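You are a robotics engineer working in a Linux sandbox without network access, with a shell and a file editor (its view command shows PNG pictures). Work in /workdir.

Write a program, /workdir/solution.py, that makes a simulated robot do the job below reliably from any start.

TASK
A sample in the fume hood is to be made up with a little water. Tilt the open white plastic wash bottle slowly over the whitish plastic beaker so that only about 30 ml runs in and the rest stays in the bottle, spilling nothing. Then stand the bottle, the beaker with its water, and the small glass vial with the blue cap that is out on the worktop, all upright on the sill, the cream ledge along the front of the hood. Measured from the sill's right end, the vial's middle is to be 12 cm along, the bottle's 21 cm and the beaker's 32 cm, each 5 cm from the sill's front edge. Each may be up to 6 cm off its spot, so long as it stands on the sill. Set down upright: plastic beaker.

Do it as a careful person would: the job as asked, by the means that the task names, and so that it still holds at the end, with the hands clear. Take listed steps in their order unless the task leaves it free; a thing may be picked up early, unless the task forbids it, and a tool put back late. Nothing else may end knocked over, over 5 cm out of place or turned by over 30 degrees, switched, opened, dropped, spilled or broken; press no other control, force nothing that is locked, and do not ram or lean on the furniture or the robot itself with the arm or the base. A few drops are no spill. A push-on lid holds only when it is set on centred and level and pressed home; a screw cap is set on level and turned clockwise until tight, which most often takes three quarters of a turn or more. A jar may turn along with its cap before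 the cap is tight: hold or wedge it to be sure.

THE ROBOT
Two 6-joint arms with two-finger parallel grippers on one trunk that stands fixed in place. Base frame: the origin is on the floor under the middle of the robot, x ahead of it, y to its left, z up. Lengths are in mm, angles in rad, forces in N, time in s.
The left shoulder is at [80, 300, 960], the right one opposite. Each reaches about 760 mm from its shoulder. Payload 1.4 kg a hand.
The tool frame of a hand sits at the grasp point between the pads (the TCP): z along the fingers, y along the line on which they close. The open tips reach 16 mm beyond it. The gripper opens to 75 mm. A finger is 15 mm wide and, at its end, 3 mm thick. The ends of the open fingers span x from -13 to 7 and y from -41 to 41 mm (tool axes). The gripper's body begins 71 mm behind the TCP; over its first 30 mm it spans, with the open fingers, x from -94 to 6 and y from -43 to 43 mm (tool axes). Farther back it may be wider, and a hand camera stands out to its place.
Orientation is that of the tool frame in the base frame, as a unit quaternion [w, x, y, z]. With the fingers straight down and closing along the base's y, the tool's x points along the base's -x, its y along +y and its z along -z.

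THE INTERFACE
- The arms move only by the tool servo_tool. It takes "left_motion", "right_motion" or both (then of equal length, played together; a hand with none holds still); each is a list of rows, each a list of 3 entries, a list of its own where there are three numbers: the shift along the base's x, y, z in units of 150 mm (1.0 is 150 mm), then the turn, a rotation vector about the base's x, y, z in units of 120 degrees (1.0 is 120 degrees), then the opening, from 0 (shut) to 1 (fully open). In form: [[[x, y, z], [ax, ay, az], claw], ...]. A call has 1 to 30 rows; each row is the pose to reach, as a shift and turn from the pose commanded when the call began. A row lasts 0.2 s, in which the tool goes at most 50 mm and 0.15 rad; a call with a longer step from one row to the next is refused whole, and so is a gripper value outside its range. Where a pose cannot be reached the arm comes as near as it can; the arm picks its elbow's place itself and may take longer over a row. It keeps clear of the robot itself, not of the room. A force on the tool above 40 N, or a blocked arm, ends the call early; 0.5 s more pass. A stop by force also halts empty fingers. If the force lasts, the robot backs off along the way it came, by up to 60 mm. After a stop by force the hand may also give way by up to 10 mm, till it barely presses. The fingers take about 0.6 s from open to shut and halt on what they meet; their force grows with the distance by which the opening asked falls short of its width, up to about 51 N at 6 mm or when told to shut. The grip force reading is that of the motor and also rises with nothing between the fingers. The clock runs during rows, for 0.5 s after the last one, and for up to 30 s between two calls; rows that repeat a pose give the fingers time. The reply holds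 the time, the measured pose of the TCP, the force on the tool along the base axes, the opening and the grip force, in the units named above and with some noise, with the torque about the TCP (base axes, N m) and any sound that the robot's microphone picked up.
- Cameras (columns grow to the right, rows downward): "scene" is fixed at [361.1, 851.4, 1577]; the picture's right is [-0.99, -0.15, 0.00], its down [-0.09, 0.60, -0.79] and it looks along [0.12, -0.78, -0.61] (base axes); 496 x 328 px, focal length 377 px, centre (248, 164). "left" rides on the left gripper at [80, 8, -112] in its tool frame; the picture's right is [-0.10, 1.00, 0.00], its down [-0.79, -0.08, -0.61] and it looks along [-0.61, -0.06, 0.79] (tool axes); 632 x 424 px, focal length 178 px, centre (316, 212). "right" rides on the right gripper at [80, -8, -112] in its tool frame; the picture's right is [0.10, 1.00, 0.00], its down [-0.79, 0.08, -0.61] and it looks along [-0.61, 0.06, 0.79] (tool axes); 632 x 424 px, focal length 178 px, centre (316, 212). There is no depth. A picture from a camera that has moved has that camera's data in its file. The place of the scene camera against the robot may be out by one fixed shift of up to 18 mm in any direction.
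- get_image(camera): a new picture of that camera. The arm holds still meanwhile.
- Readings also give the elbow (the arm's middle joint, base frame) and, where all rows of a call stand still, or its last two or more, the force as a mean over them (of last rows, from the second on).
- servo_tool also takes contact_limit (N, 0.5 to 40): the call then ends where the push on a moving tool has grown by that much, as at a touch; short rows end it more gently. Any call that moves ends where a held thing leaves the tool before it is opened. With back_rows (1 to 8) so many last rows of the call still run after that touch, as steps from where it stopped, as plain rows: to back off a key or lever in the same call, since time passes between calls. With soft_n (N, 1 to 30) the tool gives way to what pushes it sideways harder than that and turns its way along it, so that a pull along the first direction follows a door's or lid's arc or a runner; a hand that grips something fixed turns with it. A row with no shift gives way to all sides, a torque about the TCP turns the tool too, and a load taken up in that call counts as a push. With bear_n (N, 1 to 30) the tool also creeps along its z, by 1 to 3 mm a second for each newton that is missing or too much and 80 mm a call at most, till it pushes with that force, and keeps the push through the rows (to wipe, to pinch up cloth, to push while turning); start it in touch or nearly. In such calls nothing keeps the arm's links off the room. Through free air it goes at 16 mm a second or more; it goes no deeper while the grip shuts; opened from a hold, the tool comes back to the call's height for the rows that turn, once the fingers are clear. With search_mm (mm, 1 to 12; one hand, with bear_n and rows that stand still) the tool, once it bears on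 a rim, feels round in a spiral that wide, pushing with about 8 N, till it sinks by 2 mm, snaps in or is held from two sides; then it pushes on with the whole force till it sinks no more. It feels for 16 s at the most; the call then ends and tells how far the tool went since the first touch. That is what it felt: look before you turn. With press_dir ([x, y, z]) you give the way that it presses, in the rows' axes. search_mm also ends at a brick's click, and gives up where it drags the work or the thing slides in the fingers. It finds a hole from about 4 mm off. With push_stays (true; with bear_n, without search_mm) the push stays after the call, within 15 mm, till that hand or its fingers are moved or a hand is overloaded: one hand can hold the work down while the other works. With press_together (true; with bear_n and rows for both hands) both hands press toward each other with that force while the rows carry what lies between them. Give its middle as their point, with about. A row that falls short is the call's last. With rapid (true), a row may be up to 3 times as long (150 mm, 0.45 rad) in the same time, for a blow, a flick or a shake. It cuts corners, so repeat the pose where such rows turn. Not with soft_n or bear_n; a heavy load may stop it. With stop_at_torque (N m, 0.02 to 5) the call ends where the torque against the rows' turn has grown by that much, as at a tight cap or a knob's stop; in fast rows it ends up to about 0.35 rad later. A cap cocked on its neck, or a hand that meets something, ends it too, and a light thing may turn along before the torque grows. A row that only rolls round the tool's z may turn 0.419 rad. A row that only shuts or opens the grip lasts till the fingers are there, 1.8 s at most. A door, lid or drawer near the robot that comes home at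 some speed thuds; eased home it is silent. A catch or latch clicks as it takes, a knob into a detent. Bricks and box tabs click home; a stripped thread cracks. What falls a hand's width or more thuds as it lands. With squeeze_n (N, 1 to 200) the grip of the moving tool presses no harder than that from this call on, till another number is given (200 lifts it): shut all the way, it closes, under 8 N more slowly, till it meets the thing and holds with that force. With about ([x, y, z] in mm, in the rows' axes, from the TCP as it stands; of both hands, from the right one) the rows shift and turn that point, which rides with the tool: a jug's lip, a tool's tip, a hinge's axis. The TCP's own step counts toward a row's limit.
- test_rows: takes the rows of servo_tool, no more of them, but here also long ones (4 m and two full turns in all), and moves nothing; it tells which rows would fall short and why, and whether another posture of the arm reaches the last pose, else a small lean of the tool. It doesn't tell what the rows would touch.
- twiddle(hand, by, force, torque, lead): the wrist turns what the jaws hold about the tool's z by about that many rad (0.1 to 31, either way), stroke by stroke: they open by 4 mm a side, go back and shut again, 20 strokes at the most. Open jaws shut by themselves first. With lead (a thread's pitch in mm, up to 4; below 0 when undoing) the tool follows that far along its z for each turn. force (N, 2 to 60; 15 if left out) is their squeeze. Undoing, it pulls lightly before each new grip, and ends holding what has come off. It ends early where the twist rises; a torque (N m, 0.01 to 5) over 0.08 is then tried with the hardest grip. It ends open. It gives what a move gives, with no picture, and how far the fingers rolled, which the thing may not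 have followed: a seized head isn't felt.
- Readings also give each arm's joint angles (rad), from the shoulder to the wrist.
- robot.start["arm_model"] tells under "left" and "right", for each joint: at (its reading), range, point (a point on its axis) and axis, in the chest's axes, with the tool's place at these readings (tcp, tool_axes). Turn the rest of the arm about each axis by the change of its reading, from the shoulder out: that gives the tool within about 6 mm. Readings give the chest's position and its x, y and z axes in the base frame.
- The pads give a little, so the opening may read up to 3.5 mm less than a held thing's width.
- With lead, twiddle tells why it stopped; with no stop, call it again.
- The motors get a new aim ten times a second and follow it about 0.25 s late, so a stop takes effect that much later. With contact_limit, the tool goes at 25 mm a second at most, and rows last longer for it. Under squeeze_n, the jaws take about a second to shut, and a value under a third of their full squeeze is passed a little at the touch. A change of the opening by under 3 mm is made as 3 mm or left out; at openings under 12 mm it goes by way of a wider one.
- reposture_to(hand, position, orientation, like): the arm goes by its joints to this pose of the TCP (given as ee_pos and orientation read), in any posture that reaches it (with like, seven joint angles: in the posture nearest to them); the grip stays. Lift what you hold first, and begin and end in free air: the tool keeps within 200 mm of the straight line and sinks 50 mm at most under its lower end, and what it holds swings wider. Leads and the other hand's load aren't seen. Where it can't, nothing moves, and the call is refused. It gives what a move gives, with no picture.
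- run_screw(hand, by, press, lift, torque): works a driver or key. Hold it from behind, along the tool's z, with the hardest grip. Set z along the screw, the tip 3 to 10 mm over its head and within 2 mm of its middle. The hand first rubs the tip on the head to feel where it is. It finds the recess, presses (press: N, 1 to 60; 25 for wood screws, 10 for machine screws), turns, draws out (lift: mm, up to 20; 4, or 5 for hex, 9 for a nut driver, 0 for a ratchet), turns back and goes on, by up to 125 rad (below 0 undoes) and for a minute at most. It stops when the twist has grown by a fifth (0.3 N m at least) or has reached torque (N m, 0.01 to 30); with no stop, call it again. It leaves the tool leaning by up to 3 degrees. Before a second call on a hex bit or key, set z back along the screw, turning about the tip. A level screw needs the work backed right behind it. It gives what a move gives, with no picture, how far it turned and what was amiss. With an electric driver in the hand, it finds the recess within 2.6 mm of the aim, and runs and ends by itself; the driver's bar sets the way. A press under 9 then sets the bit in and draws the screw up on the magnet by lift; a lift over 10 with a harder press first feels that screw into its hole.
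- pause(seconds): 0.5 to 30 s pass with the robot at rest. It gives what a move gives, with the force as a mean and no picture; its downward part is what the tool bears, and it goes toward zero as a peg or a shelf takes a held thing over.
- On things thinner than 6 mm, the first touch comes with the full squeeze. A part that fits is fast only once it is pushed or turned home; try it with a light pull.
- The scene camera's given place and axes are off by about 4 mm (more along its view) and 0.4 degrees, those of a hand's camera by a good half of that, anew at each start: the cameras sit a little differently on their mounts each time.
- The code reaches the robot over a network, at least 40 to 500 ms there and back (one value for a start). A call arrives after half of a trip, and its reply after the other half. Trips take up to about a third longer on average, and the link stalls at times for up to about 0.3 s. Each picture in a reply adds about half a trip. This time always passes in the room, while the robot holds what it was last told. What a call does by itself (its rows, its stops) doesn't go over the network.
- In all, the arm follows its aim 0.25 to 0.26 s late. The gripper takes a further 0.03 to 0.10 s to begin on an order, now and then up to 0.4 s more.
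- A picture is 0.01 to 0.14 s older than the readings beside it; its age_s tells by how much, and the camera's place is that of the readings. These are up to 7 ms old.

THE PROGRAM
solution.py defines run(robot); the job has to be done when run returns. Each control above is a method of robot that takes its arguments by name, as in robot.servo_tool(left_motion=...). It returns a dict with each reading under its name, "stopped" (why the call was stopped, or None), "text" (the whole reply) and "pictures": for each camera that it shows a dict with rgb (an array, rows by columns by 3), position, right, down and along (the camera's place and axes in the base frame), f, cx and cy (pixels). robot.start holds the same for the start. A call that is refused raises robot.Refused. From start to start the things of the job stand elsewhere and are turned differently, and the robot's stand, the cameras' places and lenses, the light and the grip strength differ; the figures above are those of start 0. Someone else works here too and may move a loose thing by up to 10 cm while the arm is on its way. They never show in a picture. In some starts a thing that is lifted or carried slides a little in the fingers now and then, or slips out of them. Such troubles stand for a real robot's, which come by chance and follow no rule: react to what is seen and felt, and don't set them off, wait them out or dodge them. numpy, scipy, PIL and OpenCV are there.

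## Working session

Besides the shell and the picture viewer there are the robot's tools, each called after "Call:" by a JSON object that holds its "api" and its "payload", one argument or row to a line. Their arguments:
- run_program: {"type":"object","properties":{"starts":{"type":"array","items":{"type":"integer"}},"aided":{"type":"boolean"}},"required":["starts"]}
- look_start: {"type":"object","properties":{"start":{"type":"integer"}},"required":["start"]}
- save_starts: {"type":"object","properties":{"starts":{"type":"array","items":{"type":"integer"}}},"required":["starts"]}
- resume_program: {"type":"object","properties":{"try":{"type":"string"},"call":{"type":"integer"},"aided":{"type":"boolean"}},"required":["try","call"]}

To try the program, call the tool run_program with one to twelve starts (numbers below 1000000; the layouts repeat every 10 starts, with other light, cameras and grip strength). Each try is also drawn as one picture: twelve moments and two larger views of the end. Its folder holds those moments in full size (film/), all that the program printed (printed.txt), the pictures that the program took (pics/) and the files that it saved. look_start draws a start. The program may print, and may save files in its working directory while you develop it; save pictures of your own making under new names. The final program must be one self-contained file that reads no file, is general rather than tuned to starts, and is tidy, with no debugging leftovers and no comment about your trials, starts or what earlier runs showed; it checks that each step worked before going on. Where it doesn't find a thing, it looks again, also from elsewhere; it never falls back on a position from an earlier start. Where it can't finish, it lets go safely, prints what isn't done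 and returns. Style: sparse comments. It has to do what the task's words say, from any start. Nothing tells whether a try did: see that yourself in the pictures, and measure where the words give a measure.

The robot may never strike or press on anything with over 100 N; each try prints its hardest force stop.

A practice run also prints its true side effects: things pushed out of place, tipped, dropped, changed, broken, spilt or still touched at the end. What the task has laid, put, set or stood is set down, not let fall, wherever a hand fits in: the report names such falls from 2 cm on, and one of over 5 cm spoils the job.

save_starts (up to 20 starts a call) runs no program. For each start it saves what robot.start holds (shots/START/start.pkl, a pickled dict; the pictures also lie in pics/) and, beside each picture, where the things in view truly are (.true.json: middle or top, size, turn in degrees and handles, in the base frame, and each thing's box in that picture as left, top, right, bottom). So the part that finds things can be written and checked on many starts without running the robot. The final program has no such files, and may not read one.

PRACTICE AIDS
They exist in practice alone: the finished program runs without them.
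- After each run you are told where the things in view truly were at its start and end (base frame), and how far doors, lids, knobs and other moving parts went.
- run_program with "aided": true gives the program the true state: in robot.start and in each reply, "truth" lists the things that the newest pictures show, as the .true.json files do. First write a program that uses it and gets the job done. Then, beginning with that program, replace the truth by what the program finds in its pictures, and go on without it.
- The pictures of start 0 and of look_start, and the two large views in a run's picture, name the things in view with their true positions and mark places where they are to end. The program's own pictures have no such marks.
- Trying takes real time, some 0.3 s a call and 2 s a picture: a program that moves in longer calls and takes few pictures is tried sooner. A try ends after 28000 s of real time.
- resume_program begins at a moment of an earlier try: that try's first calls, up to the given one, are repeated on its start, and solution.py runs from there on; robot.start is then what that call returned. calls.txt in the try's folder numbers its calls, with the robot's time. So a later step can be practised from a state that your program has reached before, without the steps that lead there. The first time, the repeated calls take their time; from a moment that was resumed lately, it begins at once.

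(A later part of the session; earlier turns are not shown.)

Call:
{"api": "run_program", "payload": {
  "starts": [1,2,3,4,5,6,7,8,9,10],
  "aided": true
}}

```text
start 1: the program ran to its end; ended at 60 s after 38 calls; force stops 0; side effects: none; picture: runs/005_start1/film.png
truly, at the start (base frame, mm): wash bottle middle [652.0, -135.0, 960.0], turned 86.0 degrees; plastic beaker middle [637.0, 36.0, 946.0], turned -90.0 degrees; hood sill top [564.0, 150.0, 918.0], turned -90.0 degrees; sample vial middle [720.0, -140.0, 936.0], turned -90.0 degrees; pink sill note middle [548.0, 371.0, 917.0], turned -90.0 degrees; steel cannula middle [556.0, 425.0, 923.0], turned -83.0 degrees; mantle plug middle [489.0, -343.0, 944.0], turned -90.0 degrees; stirrer knob middle [631.0, 448.0, 919.0], turned to 120.0 degrees (shut 0.0, open 240.0); desiccator tube middle [602.0, -213.0, 848.0]; water feed hose middle [685.0, 186.0, 997.0]; nitrogen knob middle [465.0, -328.0, 1177.0], turned to 0.0 degrees (shut 0.0, open 180.0); blue retort stand middle [728.0, 215.0, 1166.0], turned -90.0 degrees; mantle cord middle [567.0, -18.0, 850.0]; heating mantle middle [745.0, 397.0, 976.0], turned -90.0 degrees; three-neck flask middle [745.0, 397.0, 1011.0], turned -90.0 degrees; packing slab middle [353.0, 682.0, 839.0], turned -90.0 degrees
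truly, at the end (base frame, mm): wash bottle middle [652.0, -135.0, 960.0], turned 86.0 degrees; plastic beaker middle [637.0, 36.0, 946.0], turned -90.0 degrees; hood sill top [564.0, 150.0, 918.0], turned -90.0 degrees; sample vial middle [720.0, -140.0, 936.0], turned -90.0 degrees; blue cap middle [720.0, -140.0, 969.0], turned -90.0 degrees; red marker middle [697.0, -45.0, 903.0], turned -92.0 degrees; mantle cord middle [567.0, -18.0, 850.0]; white stirring rod middle [748.0, -59.0, 900.0], turned -93.0 degrees; red cooling bath middle [762.0, 43.0, 947.0], turned -90.0 degrees; spout cap middle [781.0, -154.0, 910.0], turned 31.0 degrees; water pump middle [757.0, 61.0, 946.0], turned -90.0 degrees; desiccator tube middle [602.0, -213.0, 848.0]; water feed hose middle [685.0, 186.0, 997.0]; mantle socket switch middle [491.0, -310.0, 959.0], turned to -2.2 degrees (shut -8.0, open 8.0); pink sill note middle [548.0, 371.0, 917.0], turned -90.0 degrees; side clamp screw middle [780.0, 159.0, 1072.0], turned to 0.0 degrees (shut 0.0, open 180.0)
truly, parts that move: stirrer knob turns from 0 (shut) to 240 (open) degrees: 120 at the start, 120 to 120 on the way, 120 at the end; nitrogen knob turns from 0 (shut) to 180 (open) degrees: 0 at the start, 0 to 0 on the way, 0 at the end; hood light switch turns from -8 (shut) to 8 (open) degrees: 8 at the start, 8 to 8 on the way, 8 at the end; hood fan switch turns from -8 (shut) to 8 (open) degrees: 8 at the start, 8 to 8 on the way, 8 at the end; mantle socket switch turns from -8 (shut) to 8 (open) degrees: 3.2 at the start, -11 to 8.9 on the way, -2.2 at the end; side clamp screw turns from 0 (shut) to 180 (open) degrees: 0 at the start, 0 to 0 on the way, 0 at the end; mantle plus key slides from 0 (shut) to 2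 (open) mm: -0 at the start, -0 to -0 on the way, -0 at the end; mantle minus key slides from 0 (shut) to 2 (open) mm: -0 at the start, -0 to -0 on the way, -0 at the end

start 2: the program ran to its end; ended at 68 s after 38 calls; force stops 0; side effects: none; picture: runs/005_start2/film.png
truly, at the start (base frame, mm): wash bottle middle [548.0, -104.0, 960.0], turned -90.0 degrees; plastic beaker middle [537.0, 86.0, 946.0], turned -90.0 degrees; hood sill top [464.0, 200.0, 918.0], turned -90.0 degrees; sample vial middle [620.0, -90.0, 936.0], turned -90.0 degrees; pink sill note middle [448.0, 421.0, 917.0], turned -90.0 degrees; steel cannula middle [456.0, 475.0, 923.0], turned -83.0 degrees; mantle plug middle [389.0, -293.0, 944.0], turned -90.0 degrees; mantle socket switch middle [391.0, -260.0, 959.0], turned to 7.6 degrees (shut -8.0, open 8.0); nitrogen knob middle [365.0, -278.0, 1177.0], turned to 0.0 degrees (shut 0.0, open 180.0); water feed hose middle [585.0, 236.0, 997.0]; stirrer knob middle [531.0, 498.0, 919.0], turned to 120.0 degrees (shut 0.0, open 240.0); blue retort stand middle [628.0, 265.0, 1166.0], turned -90.0 degrees; rubber septum middle [646.0, 412.0, 1066.0], turned -90.0 degrees; mantle cord middle [467.0, 32.0, 850.0]; large joint clip middle [637.0, 447.0, 1069.0], turned -90.0 degrees; foil collar middle [645.0, 447.0, 1045.0], turned -90.0 degrees
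truly, at the end (base frame, mm): wash bottle middle [548.0, -104.0, 960.0], turned -90.0 degrees; plastic beaker middle [537.0, 86.0, 946.0], turned -90.0 degrees; hood sill top [464.0, 200.0, 918.0], turned -90.0 degrees; sample vial middle [620.0, -90.0, 936.0], turned -90.0 degrees; blue cap middle [620.0, -90.0, 969.0], turned -90.0 degrees; red marker middle [597.0, 5.0, 903.0], turned -92.0 degrees; mantle cord middle [467.0, 32.0, 850.0]; pink sill note middle [448.0, 421.0, 917.0], turned -90.0 degrees; white stirring rod middle [648.0, -9.0, 900.0], turned -93.0 degrees; red cooling bath middle [662.0, 93.0, 947.0], turned -90.0 degrees; steel cannula middle [456.0, 475.0, 923.0], turned -83.0 degrees; spout cap middle [681.0, -104.0, 910.0], turned 31.0 degrees; water pump middle [657.0, 111.0, 946.0], turned -90.0 degrees; desiccator tube middle [502.0, -163.0, 848.0]; water feed hose middle [585.0, 236.0, 997.0]; mantle socket switch middle [391.0, -260.0, 959.0], turned to 3.2 degrees (shut -8.0, open 8.0)
truly, parts that move: mantle socket switch turns from -8 (shut) to 8 (open) degrees: 7.6 at the start, -7.6 to 7.6 on the way, 3.2 at the end; nitrogen knob turns from 0 (shut) to 180 (open) degrees: 0 at the start, 0 to 0 on the way, 0 at the end; stirrer knob turns from 0 (shut) to 240 (open) degrees: 120 at the start, 120 to 120 on the way, 120 at the end; side clamp slides from -143 (shut) to 352 (open) mm: -0 at the start, -0 to -0 on the way, -0 at the end; hood light switch turns from -8 (shut) to 8 (open) degrees: 8 at the start, 8 to 8 on the way, 8 at the end; hood fan switch turns from -8 (shut) to 8 (open) degrees: 8 at the start, 8 to 8 on the way, 8 at the end; side clamp screw turns from 0 (shut) to 180 (open) degrees: 0 at the start, 0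 to 0 on the way, 0 at the end; mantle plus key slides from 0 (shut) to 2 (open) mm: -0 at the start, -0 to -0 on the way, -0 at the end

start 3: the program ran to its end; ended at 64 s after 38 calls; force stops 0; side effects: none; picture: runs/005_start3/film.png
truly, at the start (base frame, mm): wash bottle middle [548.0, -154.0, 960.0], turned -90.0 degrees; plastic beaker middle [537.0, 36.0, 946.0], turned -90.0 degrees; hood sill top [464.0, 150.0, 918.0], turned -90.0 degrees; sample vial middle [620.0, -140.0, 936.0], turned -90.0 degrees; pink sill note middle [448.0, 371.0, 917.0], turned -90.0 degrees; steel cannula middle [456.0, 425.0, 923.0], turned -83.0 degrees; mantle plug middle [389.0, -343.0, 944.0], turned -90.0 degrees; mantle socket switch middle [391.0, -310.0, 959.0], turned to -0.5 degrees (shut -8.0, open 8.0); nitrogen knob middle [365.0, -328.0, 1177.0], turned to 0.0 degrees (shut 0.0, open 180.0); stirrer knob middle [531.0, 448.0, 919.0], turned to 120.0 degrees (shut 0.0, open 240.0); water feed hose middle [585.0, 186.0, 997.0]; large joint clip middle [637.0, 397.0, 1069.0], turned -90.0 degrees; rubber septum middle [646.0, 362.0, 1066.0], turned -90.0 degrees; blue retort stand middle [628.0, 215.0, 1166.0], turned -90.0 degrees; foil collar middle [645.0, 397.0, 1045.0], turned -90.0 degrees; three-neck flask middle [645.0, 397.0, 1011.0], turned -90.0 degrees
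truly, at the end (base frame, mm): wash bottle middle [548.0, -154.0, 960.0], turned -90.0 degrees; plastic beaker middle [537.0, 36.0, 946.0], turned -90.0 degrees; hood sill top [464.0, 150.0, 918.0], turned -90.0 degrees; sample vial middle [620.0, -140.0, 936.0], turned -90.0 degrees; blue cap middle [620.0, -140.0, 969.0], turned -90.0 degrees; pink sill note middle [448.0, 371.0, 917.0], turned -90.0 degrees; red marker middle [597.0, -45.0, 903.0], turned -92.0 degrees; steel cannula middle [456.0, 425.0, 923.0], turned -83.0 degrees; mantle cord middle [467.0, -18.0, 850.0]; red cooling bath middle [662.0, 43.0, 947.0], turned -90.0 degrees; white stirring rod middle [648.0, -59.0, 900.0], turned -93.0 degrees; spout cap middle [681.0, -154.0, 910.0], turned 31.0 degrees; water pump middle [657.0, 61.0, 946.0], turned -90.0 degrees; water feed hose middle [585.0, 186.0, 997.0]; desiccator tube middle [502.0, -213.0, 848.0]; mantle socket switch middle [391.0, -310.0, 959.0], turned to 1.7 degrees (shut -8.0, open 8.0)
truly, parts that move: mantle socket switch turns from -8 (shut) to 8 (open) degrees: -0.5 at the start, -12.2 to 9.8 on the way, 1.7 at the end; nitrogen knob turns from 0 (shut) to 180 (open) degrees: 0 at the start, 0 to 0 on the way, 0 at the end; stirrer knob turns from 0 (shut) to 240 (open) degrees: 120 at the start, 120 to 120 on the way, 120 at the end; side clamp screw turns from 0 (shut) to 180 (open) degrees: 0 at the start, 0 to 0 on the way, 0 at the end; mantle plus key slides from 0 (shut) to 2 (open) mm: -0 at the start, -0 to -0 on the way, -0 at the end; mantle minus key slides from 0 (shut) to 2 (open) mm: -0 at the start, -0 to -0 on the way, -0 at the end; side clamp slides from -143 (shut) to 352 (open) mm: -0 at the start,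 -0 to -0 on the way, -0 at the end; mantle heat key slides from 0 (shut) to 2 (open) mm: -0 at the start, -0 to -0 on the way, -0 at the end

start 4: the program ran to its end; ended at 55 s after 38 calls; force stops 0; side effects: none; picture: runs/005_start4/film.png
truly, at the start (base frame, mm): wash bottle middle [598.0, -154.0, 960.0], turned -90.0 degrees; plastic beaker middle [587.0, 36.0, 946.0], turned -90.0 degrees; hood sill top [514.0, 150.0, 918.0], turned -90.0 degrees; sample vial middle [670.0, -140.0, 936.0], turned -90.0 degrees; pink sill note middle [498.0, 371.0, 917.0], turned -90.0 degrees; steel cannula middle [506.0, 425.0, 923.0], turned -83.0 degrees; mantle socket switch middle [441.0, -310.0, 959.0], turned to -3.0 degrees (shut -8.0, open 8.0); mantle plug middle [439.0, -343.0, 944.0], turned -90.0 degrees; mantle minus key middle [585.0, 352.0, 922.0], slid to -0.0 (shut 0.0, open 2.0); stirrer knob middle [581.0, 448.0, 919.0], turned to 120.0 degrees (shut 0.0, open 240.0); desiccator tube middle [552.0, -213.0, 848.0]; water feed hose middle [635.0, 186.0, 997.0]; blue retort stand middle [678.0, 215.0, 1166.0], turned -90.0 degrees; mantle cord middle [517.0, -18.0, 850.0]; heating mantle middle [695.0, 397.0, 976.0], turned -90.0 degrees; nitrogen knob middle [415.0, -328.0, 1177.0], turned to 0.0 degrees (shut 0.0, open 180.0)
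truly, at the end (base frame, mm): wash bottle middle [598.0, -154.0, 960.0], turned -90.0 degrees; plastic beaker middle [587.0, 36.0, 946.0], turned -90.0 degrees; hood sill top [514.0, 150.0, 918.0], turned -90.0 degrees; sample vial middle [670.0, -140.0, 936.0], turned -90.0 degrees; blue cap middle [670.0, -140.0, 969.0], turned -90.0 degrees; red marker middle [647.0, -45.0, 903.0], turned -92.0 degrees; mantle cord middle [517.0, -18.0, 850.0]; white stirring rod middle [698.0, -59.0, 900.0], turned -93.0 degrees; red cooling bath middle [712.0, 43.0, 947.0], turned -90.0 degrees; spout cap middle [731.0, -154.0, 910.0], turned 31.0 degrees; pink sill note middle [498.0, 371.0, 917.0], turned -90.0 degrees; water pump middle [707.0, 61.0, 946.0], turned -90.0 degrees; steel cannula middle [506.0, 425.0, 923.0], turned -83.0 degrees; desiccator tube middle [552.0, -213.0, 848.0]; water feed hose middle [635.0, 186.0, 997.0]; mantle socket switch middle [441.0, -310.0, 959.0], turned to -4.6 degrees (shut -8.0, open 8.0)
truly, parts that move: mantle socket switch turns from -8 (shut) to 8 (open) degrees: -3 at the start, -10.6 to 11.1 on the way, -4.6 at the end; mantle minus key slides from 0 (shut) to 2 (open) mm: -0 at the start, -0 to -0 on the way, -0 at the end; stirrer knob turns from 0 (shut) to 240 (open) degrees: 120 at the start, 120 to 120 on the way, 120 at the end; nitrogen knob turns from 0 (shut) to 180 (open) degrees: 0 at the start, 0 to 0 on the way, 0 at the end; hood light switch turns from -8 (shut) to 8 (open) degrees: 8 at the start, 8 to 8 on the way, 8 at the end; hood fan switch turns from -8 (shut) to 8 (open) degrees: 8 at the start, 8 to 8 on the way, 8 at the end; side clamp screw turns from 0 (shut) to 180 (open) degrees: 0 at the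 start, 0 to 0 on the way, 0 at the end; mantle plus key slides from 0 (shut) to 2 (open) mm: -0 at the start, -0 to -0 on the way, -0 at the end

start 5: the program ran to its end; ended at 55 s after 38 calls; force stops 0; side effects: none; picture: runs/005_start5/film.png
truly, at the start (base frame, mm): wash bottle middle [548.0, -104.0, 960.0], turned -90.0 degrees; plastic beaker middle [537.0, 86.0, 946.0], turned -90.0 degrees; hood sill top [464.0, 200.0, 918.0], turned -90.0 degrees; sample vial middle [620.0, -90.0, 936.0], turned -90.0 degrees; pink sill note middle [448.0, 421.0, 917.0], turned -90.0 degrees; steel cannula middle [456.0, 475.0, 923.0], turned -83.0 degrees; mantle plug middle [389.0, -293.0, 944.0], turned -90.0 degrees; mantle socket switch middle [391.0, -260.0, 959.0], turned to 0.8 degrees (shut -8.0, open 8.0); nitrogen knob middle [365.0, -278.0, 1177.0], turned to 0.0 degrees (shut 0.0, open 180.0); water feed hose middle [585.0, 236.0, 997.0]; stirrer knob middle [531.0, 498.0, 919.0], turned to 120.0 degrees (shut 0.0, open 240.0); blue retort stand middle [628.0, 265.0, 1166.0], turned -90.0 degrees; rubber septum middle [646.0, 412.0, 1066.0], turned -90.0 degrees; large joint clip middle [637.0, 447.0, 1069.0], turned -90.0 degrees; mantle cord middle [467.0, 32.0, 850.0]; foil collar middle [645.0, 447.0, 1045.0], turned -90.0 degrees
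truly, at the end (base frame, mm): wash bottle middle [548.0, -104.0, 960.0], turned -90.0 degrees; plastic beaker middle [537.0, 86.0, 946.0], turned -90.0 degrees; hood sill top [464.0, 200.0, 918.0], turned -90.0 degrees; sample vial middle [620.0, -90.0, 936.0], turned -90.0 degrees; blue cap middle [620.0, -90.0, 969.0], turned -90.0 degrees; red marker middle [597.0, 5.0, 903.0], turned -92.0 degrees; mantle cord middle [467.0, 32.0, 850.0]; pink sill note middle [448.0, 421.0, 917.0], turned -90.0 degrees; white stirring rod middle [648.0, -9.0, 900.0], turned -93.0 degrees; red cooling bath middle [662.0, 93.0, 947.0], turned -90.0 degrees; steel cannula middle [456.0, 475.0, 923.0], turned -83.0 degrees; spout cap middle [681.0, -104.0, 910.0], turned 31.0 degrees; water pump middle [657.0, 111.0, 946.0], turned -90.0 degrees; desiccator tube middle [502.0, -163.0, 848.0]; water feed hose middle [585.0, 236.0, 997.0]; mantle socket switch middle [391.0, -260.0, 959.0], turned to -2.0 degrees (shut -8.0, open 8.0)
truly, parts that move: mantle socket switch turns from -8 (shut) to 8 (open) degrees: 0.8 at the start, -6.7 to 11.4 on the way, -2 at the end; nitrogen knob turns from 0 (shut) to 180 (open) degrees: 0 at the start, 0 to 0 on the way, 0 at the end; stirrer knob turns from 0 (shut) to 240 (open) degrees: 120 at the start, 120 to 120 on the way, 120 at the end; side clamp slides from -143 (shut) to 352 (open) mm: -0 at the start, -0 to -0 on the way, -0 at the end; hood light switch turns from -8 (shut) to 8 (open) degrees: 8 at the start, 8 to 8 on the way, 8 at the end; side clamp screw turns from 0 (shut) to 180 (open) degrees: 0 at the start, 0 to 0 on the way, 0 at the end; mantle plus key slides from 0 (shut) to 2 (open) mm: -0 at the start, -0 to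 -0 on the way, -0 at the end; mantle minus key slides from 0 (shut) to 2 (open) mm: -0 at the start, -0 to -0 on the way, -0 at the end

start 6: the program ran to its end; ended at 59 s after 38 calls; force stops 0; side effects: none; picture: runs/005_start6/film.png
truly, at the start (base frame, mm): wash bottle middle [548.0, -154.0, 960.0], turned -90.0 degrees; plastic beaker middle [537.0, 36.0, 946.0], turned -90.0 degrees; hood sill top [464.0, 150.0, 918.0], turned -90.0 degrees; sample vial middle [620.0, -140.0, 936.0], turned -90.0 degrees; pink sill note middle [448.0, 371.0, 917.0], turned -90.0 degrees; steel cannula middle [456.0, 425.0, 923.0], turned -83.0 degrees; mantle socket switch middle [391.0, -310.0, 959.0], turned to -4.4 degrees (shut -8.0, open 8.0); nitrogen knob middle [365.0, -328.0, 1177.0], turned to 0.0 degrees (shut 0.0, open 180.0); stirrer knob middle [531.0, 448.0, 919.0], turned to 120.0 degrees (shut 0.0, open 240.0); water feed hose middle [585.0, 186.0, 997.0]; large joint clip middle [637.0, 397.0, 1069.0], turned -90.0 degrees; blue retort stand middle [628.0, 215.0, 1166.0], turned -90.0 degrees; foil collar middle [645.0, 397.0, 1045.0], turned -90.0 degrees; three-neck flask middle [645.0, 397.0, 1011.0], turned -90.0 degrees; small joint clip middle [639.0, 432.0, 1064.0], turned -90.0 degrees; heating mantle middle [645.0, 397.0, 976.0], turned -90.0 degrees
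truly, at the end (base frame, mm): wash bottle middle [548.0, -154.0, 960.0], turned -90.0 degrees; plastic beaker middle [537.0, 36.0, 946.0], turned -90.0 degrees; hood sill top [464.0, 150.0, 918.0], turned -90.0 degrees; sample vial middle [620.0, -140.0, 936.0], turned -90.0 degrees; blue cap middle [620.0, -140.0, 969.0], turned -90.0 degrees; red marker middle [597.0, -45.0, 903.0], turned -92.0 degrees; pink sill note middle [448.0, 371.0, 917.0], turned -90.0 degrees; mantle cord middle [467.0, -18.0, 850.0]; steel cannula middle [456.0, 425.0, 923.0], turned -83.0 degrees; white stirring rod middle [648.0, -59.0, 900.0], turned -93.0 degrees; red cooling bath middle [662.0, 43.0, 947.0], turned -90.0 degrees; spout cap middle [681.0, -154.0, 910.0], turned 31.0 degrees; water pump middle [657.0, 61.0, 946.0], turned -90.0 degrees; water feed hose middle [585.0, 186.0, 997.0]; desiccator tube middle [502.0, -213.0, 848.0]; mantle socket switch middle [391.0, -310.0, 959.0], turned to 3.3 degrees (shut -8.0, open 8.0)
truly, parts that move: mantle socket switch turns from -8 (shut) to 8 (open) degrees: -4.4 at the start, -11.1 to 10.5 on the way, 3.3 at the end; nitrogen knob turns from 0 (shut) to 180 (open) degrees: 0 at the start, 0 to 0 on the way, 0 at the end; stirrer knob turns from 0 (shut) to 240 (open) degrees: 120 at the start, 120 to 120 on the way, 120 at the end; side clamp slides from -143 (shut) to 352 (open) mm: -0 at the start, -0 to -0 on the way, -0 at the end; hood light switch turns from -8 (shut) to 8 (open) degrees: 8 at the start, 8 to 8 on the way, 8 at the end; side clamp screw turns from 0 (shut) to 180 (open) degrees: 0 at the start, 0 to 0 on the way, 0 at the end; mantle plus key slides from 0 (shut) to 2 (open) mm: -0 at the start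, -0 to -0 on the way, -0 at the end

start 7: the program ran to its end; ended at 54 s after 38 calls; force stops 0; side effects: none; picture: runs/005_start7/film.png
truly, at the start (base frame, mm): wash bottle middle [598.0, -154.0, 960.0], turned -90.0 degrees; plastic beaker middle [587.0, 36.0, 946.0], turned -90.0 degrees; hood sill top [514.0, 150.0, 918.0], turned -90.0 degrees; sample vial middle [670.0, -140.0, 936.0], turned -90.0 degrees; pink sill note middle [498.0, 371.0, 917.0], turned -90.0 degrees; steel cannula middle [506.0, 425.0, 923.0], turned -83.0 degrees; mantle socket switch middle [441.0, -310.0, 959.0], turned to -2.5 degrees (shut -8.0, open 8.0); mantle plug middle [439.0, -343.0, 944.0], turned -90.0 degrees; mantle minus key middle [585.0, 352.0, 922.0], slid to -0.0 (shut 0.0, open 2.0); stirrer knob middle [581.0, 448.0, 919.0], turned to 120.0 degrees (shut 0.0, open 240.0); desiccator tube middle [552.0, -213.0, 848.0]; water feed hose middle [635.0, 186.0, 997.0]; blue retort stand middle [678.0, 215.0, 1166.0], turned -90.0 degrees; mantle cord middle [517.0, -18.0, 850.0]; nitrogen knob middle [415.0, -328.0, 1177.0], turned to 0.0 degrees (shut 0.0, open 180.0); heating mantle middle [695.0, 397.0, 976.0], turned -90.0 degrees
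truly, at the end (base frame, mm): wash bottle middle [598.0, -154.0, 960.0], turned -90.0 degrees; plastic beaker middle [587.0, 36.0, 946.0], turned -90.0 degrees; hood sill top [514.0, 150.0, 918.0], turned -90.0 degrees; sample vial middle [670.0, -140.0, 936.0], turned -90.0 degrees; blue cap middle [670.0, -140.0, 969.0], turned -90.0 degrees; red marker middle [647.0, -45.0, 903.0], turned -92.0 degrees; mantle cord middle [517.0, -18.0, 850.0]; white stirring rod middle [698.0, -59.0, 900.0], turned -93.0 degrees; red cooling bath middle [712.0, 43.0, 947.0], turned -90.0 degrees; spout cap middle [731.0, -154.0, 910.0], turned 31.0 degrees; pink sill note middle [498.0, 371.0, 917.0], turned -90.0 degrees; water pump middle [707.0, 61.0, 946.0], turned -90.0 degrees; desiccator tube middle [552.0, -213.0, 848.0]; steel cannula middle [506.0, 425.0, 923.0], turned -83.0 degrees; mantle socket switch middle [441.0, -310.0, 959.0], turned to -1.7 degrees (shut -8.0, open 8.0); water feed hose middle [635.0, 186.0, 997.0]
truly, parts that move: mantle socket switch turns from -8 (shut) to 8 (open) degrees: -2.5 at the start, -11 to 12.9 on the way, -1.7 at the end; mantle minus key slides from 0 (shut) to 2 (open) mm: -0 at the start, -0 to -0 on the way, -0 at the end; stirrer knob turns from 0 (shut) to 240 (open) degrees: 120 at the start, 120 to 120 on the way, 120 at the end; nitrogen knob turns from 0 (shut) to 180 (open) degrees: 0 at the start, 0 to 0 on the way, 0 at the end; hood light switch turns from -8 (shut) to 8 (open) degrees: 8 at the start, 8 to 8 on the way, 8 at the end; hood fan switch turns from -8 (shut) to 8 (open) degrees: 8 at the start, 8 to 8 on the way, 8 at the end; side clamp screw turns from 0 (shut) to 180 (open) degrees: 0 at the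 start, 0 to 0 on the way, 0 at the end; mantle plus key slides from 0 (shut) to 2 (open) mm: -0 at the start, -0 to -0 on the way, -0 at the end

start 8: the program ran to its end; ended at 56 s after 38 calls; force stops 0; side effects: none; picture: runs/005_start8/film.png
truly, at the start (base frame, mm): wash bottle middle [548.0, -154.0, 960.0], turned -90.0 degrees; plastic beaker middle [537.0, 36.0, 946.0], turned -90.0 degrees; hood sill top [464.0, 150.0, 918.0], turned -90.0 degrees; sample vial middle [620.0, -140.0, 936.0], turned -90.0 degrees; pink sill note middle [448.0, 371.0, 917.0], turned -90.0 degrees; mantle plug middle [389.0, -343.0, 944.0], turned -90.0 degrees; steel cannula middle [456.0, 425.0, 923.0], turned -83.0 degrees; mantle socket switch middle [391.0, -310.0, 959.0], turned to 2.8 degrees (shut -8.0, open 8.0); nitrogen knob middle [365.0, -328.0, 1177.0], turned to 0.0 degrees (shut 0.0, open 180.0); stirrer knob middle [531.0, 448.0, 919.0], turned to 120.0 degrees (shut 0.0, open 240.0); water feed hose middle [585.0, 186.0, 997.0]; large joint clip middle [637.0, 397.0, 1069.0], turned -90.0 degrees; rubber septum middle [646.0, 362.0, 1066.0], turned -90.0 degrees; blue retort stand middle [628.0, 215.0, 1166.0], turned -90.0 degrees; foil collar middle [645.0, 397.0, 1045.0], turned -90.0 degrees; three-neck flask middle [645.0, 397.0, 1011.0], turned -90.0 degrees
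truly, at the end (base frame, mm): wash bottle middle [548.0, -154.0, 960.0], turned -90.0 degrees; plastic beaker middle [537.0, 36.0, 946.0], turned -90.0 degrees; hood sill top [464.0, 150.0, 918.0], turned -90.0 degrees; sample vial middle [620.0, -140.0, 936.0], turned -90.0 degrees; blue cap middle [620.0, -140.0, 969.0], turned -90.0 degrees; red marker middle [597.0, -45.0, 903.0], turned -92.0 degrees; pink sill note middle [448.0, 371.0, 917.0], turned -90.0 degrees; steel cannula middle [456.0, 425.0, 923.0], turned -83.0 degrees; mantle cord middle [467.0, -18.0, 850.0]; white stirring rod middle [648.0, -59.0, 900.0], turned -93.0 degrees; red cooling bath middle [662.0, 43.0, 947.0], turned -90.0 degrees; spout cap middle [681.0, -154.0, 910.0], turned 31.0 degrees; water pump middle [657.0, 61.0, 946.0], turned -90.0 degrees; desiccator tube middle [502.0, -213.0, 848.0]; water feed hose middle [585.0, 186.0, 997.0]; mantle socket switch middle [391.0, -310.0, 959.0], turned to 0.7 degrees (shut -8.0, open 8.0)
truly, parts that move: mantle socket switch turns from -8 (shut) to 8 (open) degrees: 2.8 at the start, -10.2 to 9.8 on the way, 0.7 at the end; nitrogen knob turns from 0 (shut) to 180 (open) degrees: 0 at the start, 0 to 0 on the way, 0 at the end; stirrer knob turns from 0 (shut) to 240 (open) degrees: 120 at the start, 120 to 120 on the way, 120 at the end; side clamp screw turns from 0 (shut) to 180 (open) degrees: 0 at the start, 0 to 0 on the way, 0 at the end; mantle plus key slides from 0 (shut) to 2 (open) mm: -0 at the start, -0 to -0 on the way, -0 at the end; mantle minus key slides from 0 (shut) to 2 (open) mm: -0 at the start, -0 to -0 on the way, -0 at the end; side clamp slides from -143 (shut) to 352 (open) mm: -0 at the start, -0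 to -0 on the way, -0 at the end

start 9: the program ran to its end; ended at 63 s after 38 calls; force stops 0; side effects: none; picture: runs/005_start9/film.png
truly, at the start (base frame, mm): wash bottle middle [598.0, -154.0, 960.0], turned -90.0 degrees; plastic beaker middle [587.0, 36.0, 946.0], turned -90.0 degrees; hood sill top [514.0, 150.0, 918.0], turned -90.0 degrees; sample vial middle [670.0, -140.0, 936.0], turned -90.0 degrees; pink sill note middle [498.0, 371.0, 917.0], turned -90.0 degrees; steel cannula middle [506.0, 425.0, 923.0], turned -83.0 degrees; mantle socket switch middle [441.0, -310.0, 959.0], turned to 0.7 degrees (shut -8.0, open 8.0); mantle plug middle [439.0, -343.0, 944.0], turned -90.0 degrees; stirrer knob middle [581.0, 448.0, 919.0], turned to 120.0 degrees (shut 0.0, open 240.0); desiccator tube middle [552.0, -213.0, 848.0]; water feed hose middle [635.0, 186.0, 997.0]; blue retort stand middle [678.0, 215.0, 1166.0], turned -90.0 degrees; mantle cord middle [517.0, -18.0, 850.0]; heating mantle middle [695.0, 397.0, 976.0], turned -90.0 degrees; nitrogen knob middle [415.0, -328.0, 1177.0], turned to 0.0 degrees (shut 0.0, open 180.0); three-neck flask middle [695.0, 397.0, 1011.0], turned -90.0 degrees
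truly, at the end (base frame, mm): wash bottle middle [598.0, -154.0, 960.0], turned -90.0 degrees; plastic beaker middle [587.0, 36.0, 946.0], turned -90.0 degrees; hood sill top [514.0, 150.0, 918.0], turned -90.0 degrees; sample vial middle [670.0, -140.0, 936.0], turned -90.0 degrees; blue cap middle [670.0, -140.0, 969.0], turned -90.0 degrees; red marker middle [647.0, -45.0, 903.0], turned -92.0 degrees; mantle cord middle [517.0, -18.0, 850.0]; white stirring rod middle [698.0, -59.0, 900.0], turned -93.0 degrees; red cooling bath middle [712.0, 43.0, 947.0], turned -90.0 degrees; spout cap middle [731.0, -154.0, 910.0], turned 31.0 degrees; pink sill note middle [498.0, 371.0, 917.0], turned -90.0 degrees; water pump middle [707.0, 61.0, 946.0], turned -90.0 degrees; desiccator tube middle [552.0, -213.0, 848.0]; steel cannula middle [506.0, 425.0, 923.0], turned -83.0 degrees; water feed hose middle [635.0, 186.0, 997.0]; mantle socket switch middle [441.0, -310.0, 959.0], turned to 9.0 degrees (shut -8.0, open 8.0)
truly, parts that move: mantle socket switch turns from -8 (shut) to 8 (open) degrees: 0.7 at the start, -6.6 to 9.3 on the way, 9 at the end; stirrer knob turns from 0 (shut) to 240 (open) degrees: 120 at the start, 120 to 120 on the way, 120 at the end; nitrogen knob turns from 0 (shut) to 180 (open) degrees: 0 at the start, 0 to 0 on the way, 0 at the end; hood light switch turns from -8 (shut) to 8 (open) degrees: 8 at the start, 8 to 8 on the way, 8 at the end; hood fan switch turns from -8 (shut) to 8 (open) degrees: 8 at the start, 8 to 8 on the way, 8 at the end; side clamp screw turns from 0 (shut) to 180 (open) degrees: 0 at the start, 0 to 0 on the way, 0 at the end; mantle plus key slides from 0 (shut) to 2 (open) mm: -0 at the start, -0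 to -0 on the way, -0 at the end; mantle minus key slides from 0 (shut) to 2 (open) mm: -0 at the start, -0 to -0 on the way, -0 at the end

start 10: the program ran to its end; ended at 58 s after 38 calls; force stops 0; side effects: none; picture: runs/005_start10/film.png
truly, at the start (base frame, mm): wash bottle middle [648.0, -154.0, 960.0], turned -90.0 degrees; plastic beaker middle [637.0, 36.0, 946.0], turned -90.0 degrees; hood sill top [564.0, 150.0, 918.0], turned -90.0 degrees; sample vial middle [720.0, -140.0, 936.0], turned -90.0 degrees; pink sill note middle [548.0, 371.0, 917.0], turned -90.0 degrees; steel cannula middle [556.0, 425.0, 923.0], turned -83.0 degrees; mantle plug middle [489.0, -343.0, 944.0], turned -90.0 degrees; stirrer knob middle [631.0, 448.0, 919.0], turned to 120.0 degrees (shut 0.0, open 240.0); desiccator tube middle [602.0, -213.0, 848.0]; water feed hose middle [685.0, 186.0, 997.0]; nitrogen knob middle [465.0, -328.0, 1177.0], turned to 0.0 degrees (shut 0.0, open 180.0); blue retort stand middle [728.0, 215.0, 1166.0], turned -90.0 degrees; mantle cord middle [567.0, -18.0, 850.0]; heating mantle middle [745.0, 397.0, 976.0], turned -90.0 degrees; three-neck flask middle [745.0, 397.0, 1011.0], turned -90.0 degrees; packing slab middle [353.0, 682.0, 839.0], turned -90.0 degrees
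truly, at the end (base frame, mm): wash bottle middle [648.0, -154.0, 960.0], turned -90.0 degrees; plastic beaker middle [637.0, 36.0, 946.0], turned -90.0 degrees; hood sill top [564.0, 150.0, 918.0], turned -90.0 degrees; sample vial middle [720.0, -140.0, 936.0], turned -90.0 degrees; blue cap middle [720.0, -140.0, 969.0], turned -90.0 degrees; red marker middle [697.0, -45.0, 903.0], turned -92.0 degrees; mantle cord middle [567.0, -18.0, 850.0]; white stirring rod middle [748.0, -59.0, 900.0], turned -93.0 degrees; red cooling bath middle [762.0, 43.0, 947.0], turned -90.0 degrees; spout cap middle [781.0, -154.0, 910.0], turned 31.0 degrees; water pump middle [757.0, 61.0, 946.0], turned -90.0 degrees; desiccator tube middle [602.0, -213.0, 848.0]; water feed hose middle [685.0, 186.0, 997.0]; mantle socket switch middle [491.0, -310.0, 959.0], turned to 5.0 degrees (shut -8.0, open 8.0); side clamp screw middle [780.0, 159.0, 1072.0], turned to 0.0 degrees (shut 0.0, open 180.0); nitrogen knob middle [465.0, -328.0, 1177.0], turned to 0.0 degrees (shut 0.0, open 180.0)
truly, parts that move: stirrer knob turns from 0 (shut) to 240 (open) degrees: 120 at the start, 120 to 120 on the way, 120 at the end; nitrogen knob turns from 0 (shut) to 180 (open) degrees: 0 at the start, 0 to 0 on the way, 0 at the end; mantle socket switch turns from -8 (shut) to 8 (open) degrees: -6.3 at the start, -9 to 11 on the way, 5 at the end; hood light switch turns from -8 (shut) to 8 (open) degrees: 8 at the start, 8 to 8 on the way, 8 at the end; hood fan switch turns from -8 (shut) to 8 (open) degrees: 8 at the start, 8 to 8 on the way, 8 at the end; side clamp screw turns from 0 (shut) to 180 (open) degrees: 0 at the start, 0 to 0 on the way, 0 at the end; mantle plus key slides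 from 0 (shut) to 2 (open) mm: -0 at the start, -0 to -0 on the way, -0 at the end; mantle minus key slides from 0 (shut) to 2 (open) mm: -0 at the start, -0 to -0 on the way, -0 at the end
```

```bash
cd /workdir
cat > dev/arm.py <<'E'
import numpy as np
from scipy.spatial.transform import Rotation as Rot
def rot(v): return Rot.from_rotvec(v).as_matrix()
def rvec(R): return Rot.from_matrix(R).as_rotvec()
def unit(v): return v/np.maximum(np.linalg.norm(v,axis=-1,keepdims=True),1e-9)
def ori(yaw,pitch,roll=0):
    return Rot.from_euler('ZYX',[yaw,pitch,roll],degrees=True).as_matrix()@np.array([[0,0,1.],[0,1,0],[-1,0,0]])
class Kin:
    def __init__(s,start,hand):
        m=start['arm_model'][hand]; j=[0,1,3,4,5,6]
        s.axes=unit(np.array(m['axis'])[j]); s.points=np.array(m['point'])[j]+start['chest position']
        s.at=np.array(m['at'])[j]; s.lo,s.hi=np.array(m['range'])[j].T
        s.tcp=np.array(m['tcp'])+start['chest position']; s.tool=Rot.from_matrix(np.array(m['tool_axes']).T).as_matrix()
    def chain(s,q):
        R,t=np.eye(3),np.zeros(3); axes=[];points=[]
        for r,a,p in zip(rot(s.axes*(q-s.at)[:,None]),s.axes,s.points):
            axes.append(R@a); points.append(R@p+t)
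            t=t+R@(p-r@p); R=R@r
        return R@s.tcp+t,R@s.tool,np.array(axes),np.array(points)
    def fk(s,q): return s.chain(q)[:2]
    def ik(s,p,R,q):
        for _ in range(40):
            p1,R1,axes,points=s.chain(q)
            e=np.r_[p-p1,200*rvec(R@R1.T)]; err=np.linalg.norm(e)
            if err<.02: break
            J=np.hstack([np.cross(axes,p1-points),200*axes]).T
            d=np.linalg.solve(J.T@J+(1+err)*np.eye(6),J.T@e)
            q=np.clip(q+d/max(1,2*np.abs(d).max()),np.maximum(s.lo,[-9,-9,.26,-9,-9,-9]),s.hi)
        return q,err
E
cat > dev/t5.py <<'E'
import sys,pickle; sys.path.insert(0,'dev')
from arm import *
np.set_printoptions(precision=1,suppress=True,linewidth=170)
j=[0,1,3,4,5,6]
for s in range(1,11):
    st=pickle.load(open(f'shots/{s}/start.pkl','rb')); M=pickle.load(open(f'runs/005_start{s}/moves.pkl','rb'))
    for h in ['right','left']:
        K=Kin(st,h); q=np.array(st[h+'_joint angles'])[j]; rows=[]; fe=[]
        for m in M:
            if m['h']!=h: continue
            qm=np.array(m['state'][h+'_joint angles'])[j]; qc,err=K.ik(*m['poses'][-1],qm)
            fe.append(K.fk(qm)[0]-m['state'][h+'_ee_pos'])
            rows.append(np.r_[(qm-q),(qc-qm)]*1000); q=qm
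        rows=np.array(rows)
        if s==1 and h=='right': print(rows)
        o=''
        for k in range(6):
            d,e=rows[:,k],rows[:,6+k]; P=e[d>6];N=e[d<-6]
            o+=' | %5.1f±%3.1f %5.1f±%3.1f'%(np.median(P),P.std(),np.median(N),N.std())
        print(s,h[0],o,np.abs(fe).max())
E
python3 dev/t5.py 2>&1 | grep -v -i warn; cat runs/005_start*/printed.txt | sort | uniq -c
```

```text
[[   -2.   -918.    155.     73.     -9.      2.    -10.1     5.    -14.8     6.1    -5.9    -8.7]
 [  483.    253.   -237.    -31.    143.    167.     -1.8     7.2   -14.8    -4.5     3.7    -3.7]
 [  -78.    958.  -1044.    132.    -22.    -16.     -5.2     6.9    -7.3     9.     -3.5    -1.4]
 [ -107.   -183.    848.  -1077.    -11.    -87.     -1.    -14.2     9.7     0.7    -2.6    -5.8]
 [   87.    -47.   -244.    358.     91.     -9.      8.5   -10.6    -3.3     3.4    16.     -3.7]
 [  -59.     -9.    187.   -225.   -145.    -62.     -4.3    -9.3     5.     -4.1    -6.     -6.1]
 [   23.    -31.   -143.    208.     33.     -2.      6.2   -11.9   -13.6    12.6    13.1     0. ]
 [   14.     -7.    178.   -201.      0.     87.     -0.6    -5.7     9.5   -10.7    -4.7     4.5]
 [   54.     45.    -56.      9.     60.     59.      2.7     8.1    -7.6     3.2     9.9     9.5]
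 [  -18.     98.   -257.    197.    -47.   -153.     -0.5     5.3     0.7    -0.     -0.7    -6.6]
 [  -24.      1.     14.    -23.     38.    178.     -1.6     7.1     3.6    -3.1    11.3     4. ]
 [    0.    -69.    122.    -80.    -52.   -121.     -2.8   -12.8     6.7    -8.4    -5.2    -7.1]
 [   84.    -42.     14.     -5.    179.     39.      3.5   -13.7    10.2    -3.5     8.8     5.1]
 [  -23.    -79.    159.   -114.   -101.    -12.     -3.    -10.3     8.7   -10.6    -6.9    -8. ]
 [ -126.    115.   -131.     96.   -122.      0.     -3.8    11.5   -13.6    12.1    -3.1    -0.1]
 [   14.    -83.    117.    -96.    -11.     -2.      4.2   -13.1    12.2   -10.8    -5.3    -4.3]
 [  124.    623.  -1222.    849.     35.      0.      5.4    16.9   -16.7    14.      9.6     3.5]]
1 r  |   3.8±3.2  -3.0±1.6 |   7.6±3.9 -11.3±5.4 |   8.7±7.7 -10.6±5.8 |   7.6±4.8  -6.5±4.0 |   9.9±3.6  -5.2±1.9 |   4.5±4.3  -6.1±2.1 0.9068067024713855
1 l  |   3.9±2.5  -5.0±2.2 |  11.1±3.8  -7.2±5.9 |  11.3±6.4  -8.8±7.7 |   9.7±7.5 -11.2±8.8 |   7.0±2.5  -7.5±3.5 |   2.9±2.7  -5.2±1.9 0.8070416609316311
2 r  |   3.4±1.7  -2.8±1.0 |   7.2±3.1  -9.4±3.9 |   9.6±2.4  -7.2±3.7 |   6.0±4.7 -10.4±2.9 |   5.6±4.2  -5.7±3.4 |   6.1±2.0  -5.8±2.2 0.8309920629529017
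2 l  |   2.5±2.6  -4.0±2.5 |   5.8±1.5  -7.9±4.6 |   9.2±3.4 -11.5±2.8 |   9.4±4.4  -7.8±4.0 |   3.9±3.8  -9.2±4.1 |   5.4±1.6  -4.9±2.0 0.705763673419824
3 r  |   2.2±1.4  -5.8±3.5 |  10.2±4.1  -7.0±6.1 |  11.0±6.7 -12.4±8.3 |   9.4±4.6  -8.8±6.1 |   2.4±3.8  -6.5±4.4 |   4.2±3.2  -5.7±3.0 0.7133807373102172
3 l  |  -0.4±5.2  -7.2±4.6 |   8.9±1.8  -7.5±4.4 |   2.5±4.5 -12.5±3.1 |  11.1±3.3  -5.9±5.8 |   1.7±4.1  -7.6±3.8 |   0.9±3.0  -7.5±5.1 0.6437699266350592
4 r  |   2.4±3.9  -3.1±1.5 |  10.5±5.3  -8.2±3.2 |   4.6±6.4 -10.5±6.8 |   5.6±5.4  -7.2±4.4 |   6.3±4.1  -4.5±2.7 |   5.5±3.1  -4.8±2.5 0.7664354618333107
4 l  |   2.0±2.9  -3.4±2.4 |  10.7±2.9  -8.5±4.5 |   7.2±6.1  -7.5±3.9 |  13.1±1.8  -1.4±7.9 |   5.4±2.0  -5.4±3.6 |   4.0±1.9  -5.0±3.2 0.8888606490190796
5 r  |   1.3±1.7  -4.4±1.5 |   6.9±1.6 -10.2±2.8 |   8.4±3.2  -6.6±4.2 |   4.1±3.4  -8.2±6.2 |   3.9±2.5  -4.2±2.9 |   4.3±1.8  -5.7±2.6 0.6486330555756012
5 l  |   6.0±1.1  -4.2±1.9 |   9.2±2.6  -7.7±2.1 |   2.7±5.4 -12.8±4.4 |  10.1±3.4  -3.9±8.9 |  10.0±2.6  -5.5±3.9 |   2.5±2.2  -4.4±2.4 0.8436464527319458
6 r  |   4.2±3.0  -2.6±2.6 |  12.0±5.5  -4.1±6.4 |   8.3±5.3 -12.9±10.2 |   8.4±5.4  -7.9±6.3 |   7.3±3.1  -4.5±3.1 |   4.4±2.5  -3.6±3.3 0.8917930426268867
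6 l  |   3.2±2.9   0.3±2.7 |  11.3±0.8  -6.9±3.0 |   6.4±6.5 -10.2±3.3 |   7.1±4.4  -7.6±3.6 |   5.9±4.5  -1.0±4.4 |   6.1±3.2  -2.5±2.1 0.6381586499794594
7 r  |   4.4±3.4  -4.2±1.3 |  11.8±5.4 -11.2±3.8 |   5.9±4.3  -8.9±4.7 |   8.2±4.2  -9.2±4.1 |   3.5±2.6  -2.9±3.1 |   5.4±2.3  -5.4±2.4 1.1340293270948223
7 l  |   2.9±2.5  -4.8±2.8 |   7.3±3.1 -10.5±0.9 |   7.1±2.1  -9.4±7.4 |  15.3±6.7  -8.8±11.2 |   8.1±2.4  -5.3±2.1 |   5.5±2.0  -4.9±3.8 1.1571612616937585
8 r  |   1.4±6.0  -6.3±1.4 |   9.7±2.5  -8.8±4.5 |   4.8±4.7  -9.8±4.3 |   7.8±4.6  -7.4±4.9 |   3.2±6.6  -5.7±1.3 |   5.1±7.6  -5.8±2.3 0.8070626487080972
8 l  |   4.6±2.8  -4.0±3.0 |   7.4±4.0  -4.6±4.5 |   4.7±9.1 -11.8±4.7 |  11.0±1.8  -6.7±6.6 |   4.0±2.8  -6.0±4.0 |   8.2±1.9  -7.3±2.5 0.6336482922829418
9 r  |   2.2±4.7  -3.3±2.3 |   6.0±4.1  -2.0±5.6 |   5.4±4.9  -7.4±8.8 |   2.9±6.3  -6.5±3.4 |   4.8±3.4  -7.1±5.8 |   3.6±2.5  -4.1±3.7 0.8476946258044791
9 l  |   6.2±2.2   0.7±2.6 |   8.5±4.6  -9.1±5.4 |   9.4±8.3 -12.0±3.9 |   6.6±2.5  -9.4±11.3 |   9.3±3.0  -1.1±3.6 |   7.9±1.9  -4.9±2.3 0.8682208781505523
10 r  |   2.4±4.3  -4.2±3.9 |   9.9±4.1  -8.0±6.0 |  -0.5±4.0 -11.8±5.8 |   7.1±4.7  -2.7±6.0 |   4.4±3.8  -5.2±3.4 |   4.2±5.5  -5.0±4.2 0.8420524138443
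10 l  |   4.6±3.1  -4.8±3.0 |  13.9±3.4 -11.0±5.4 |   5.5±10.7 -12.2±6.7 |   2.0±5.9  -3.1±7.8 |   8.5±3.3  -7.0±3.7 |   5.2±2.5  -5.2±2.6 0.8440736293050577
```

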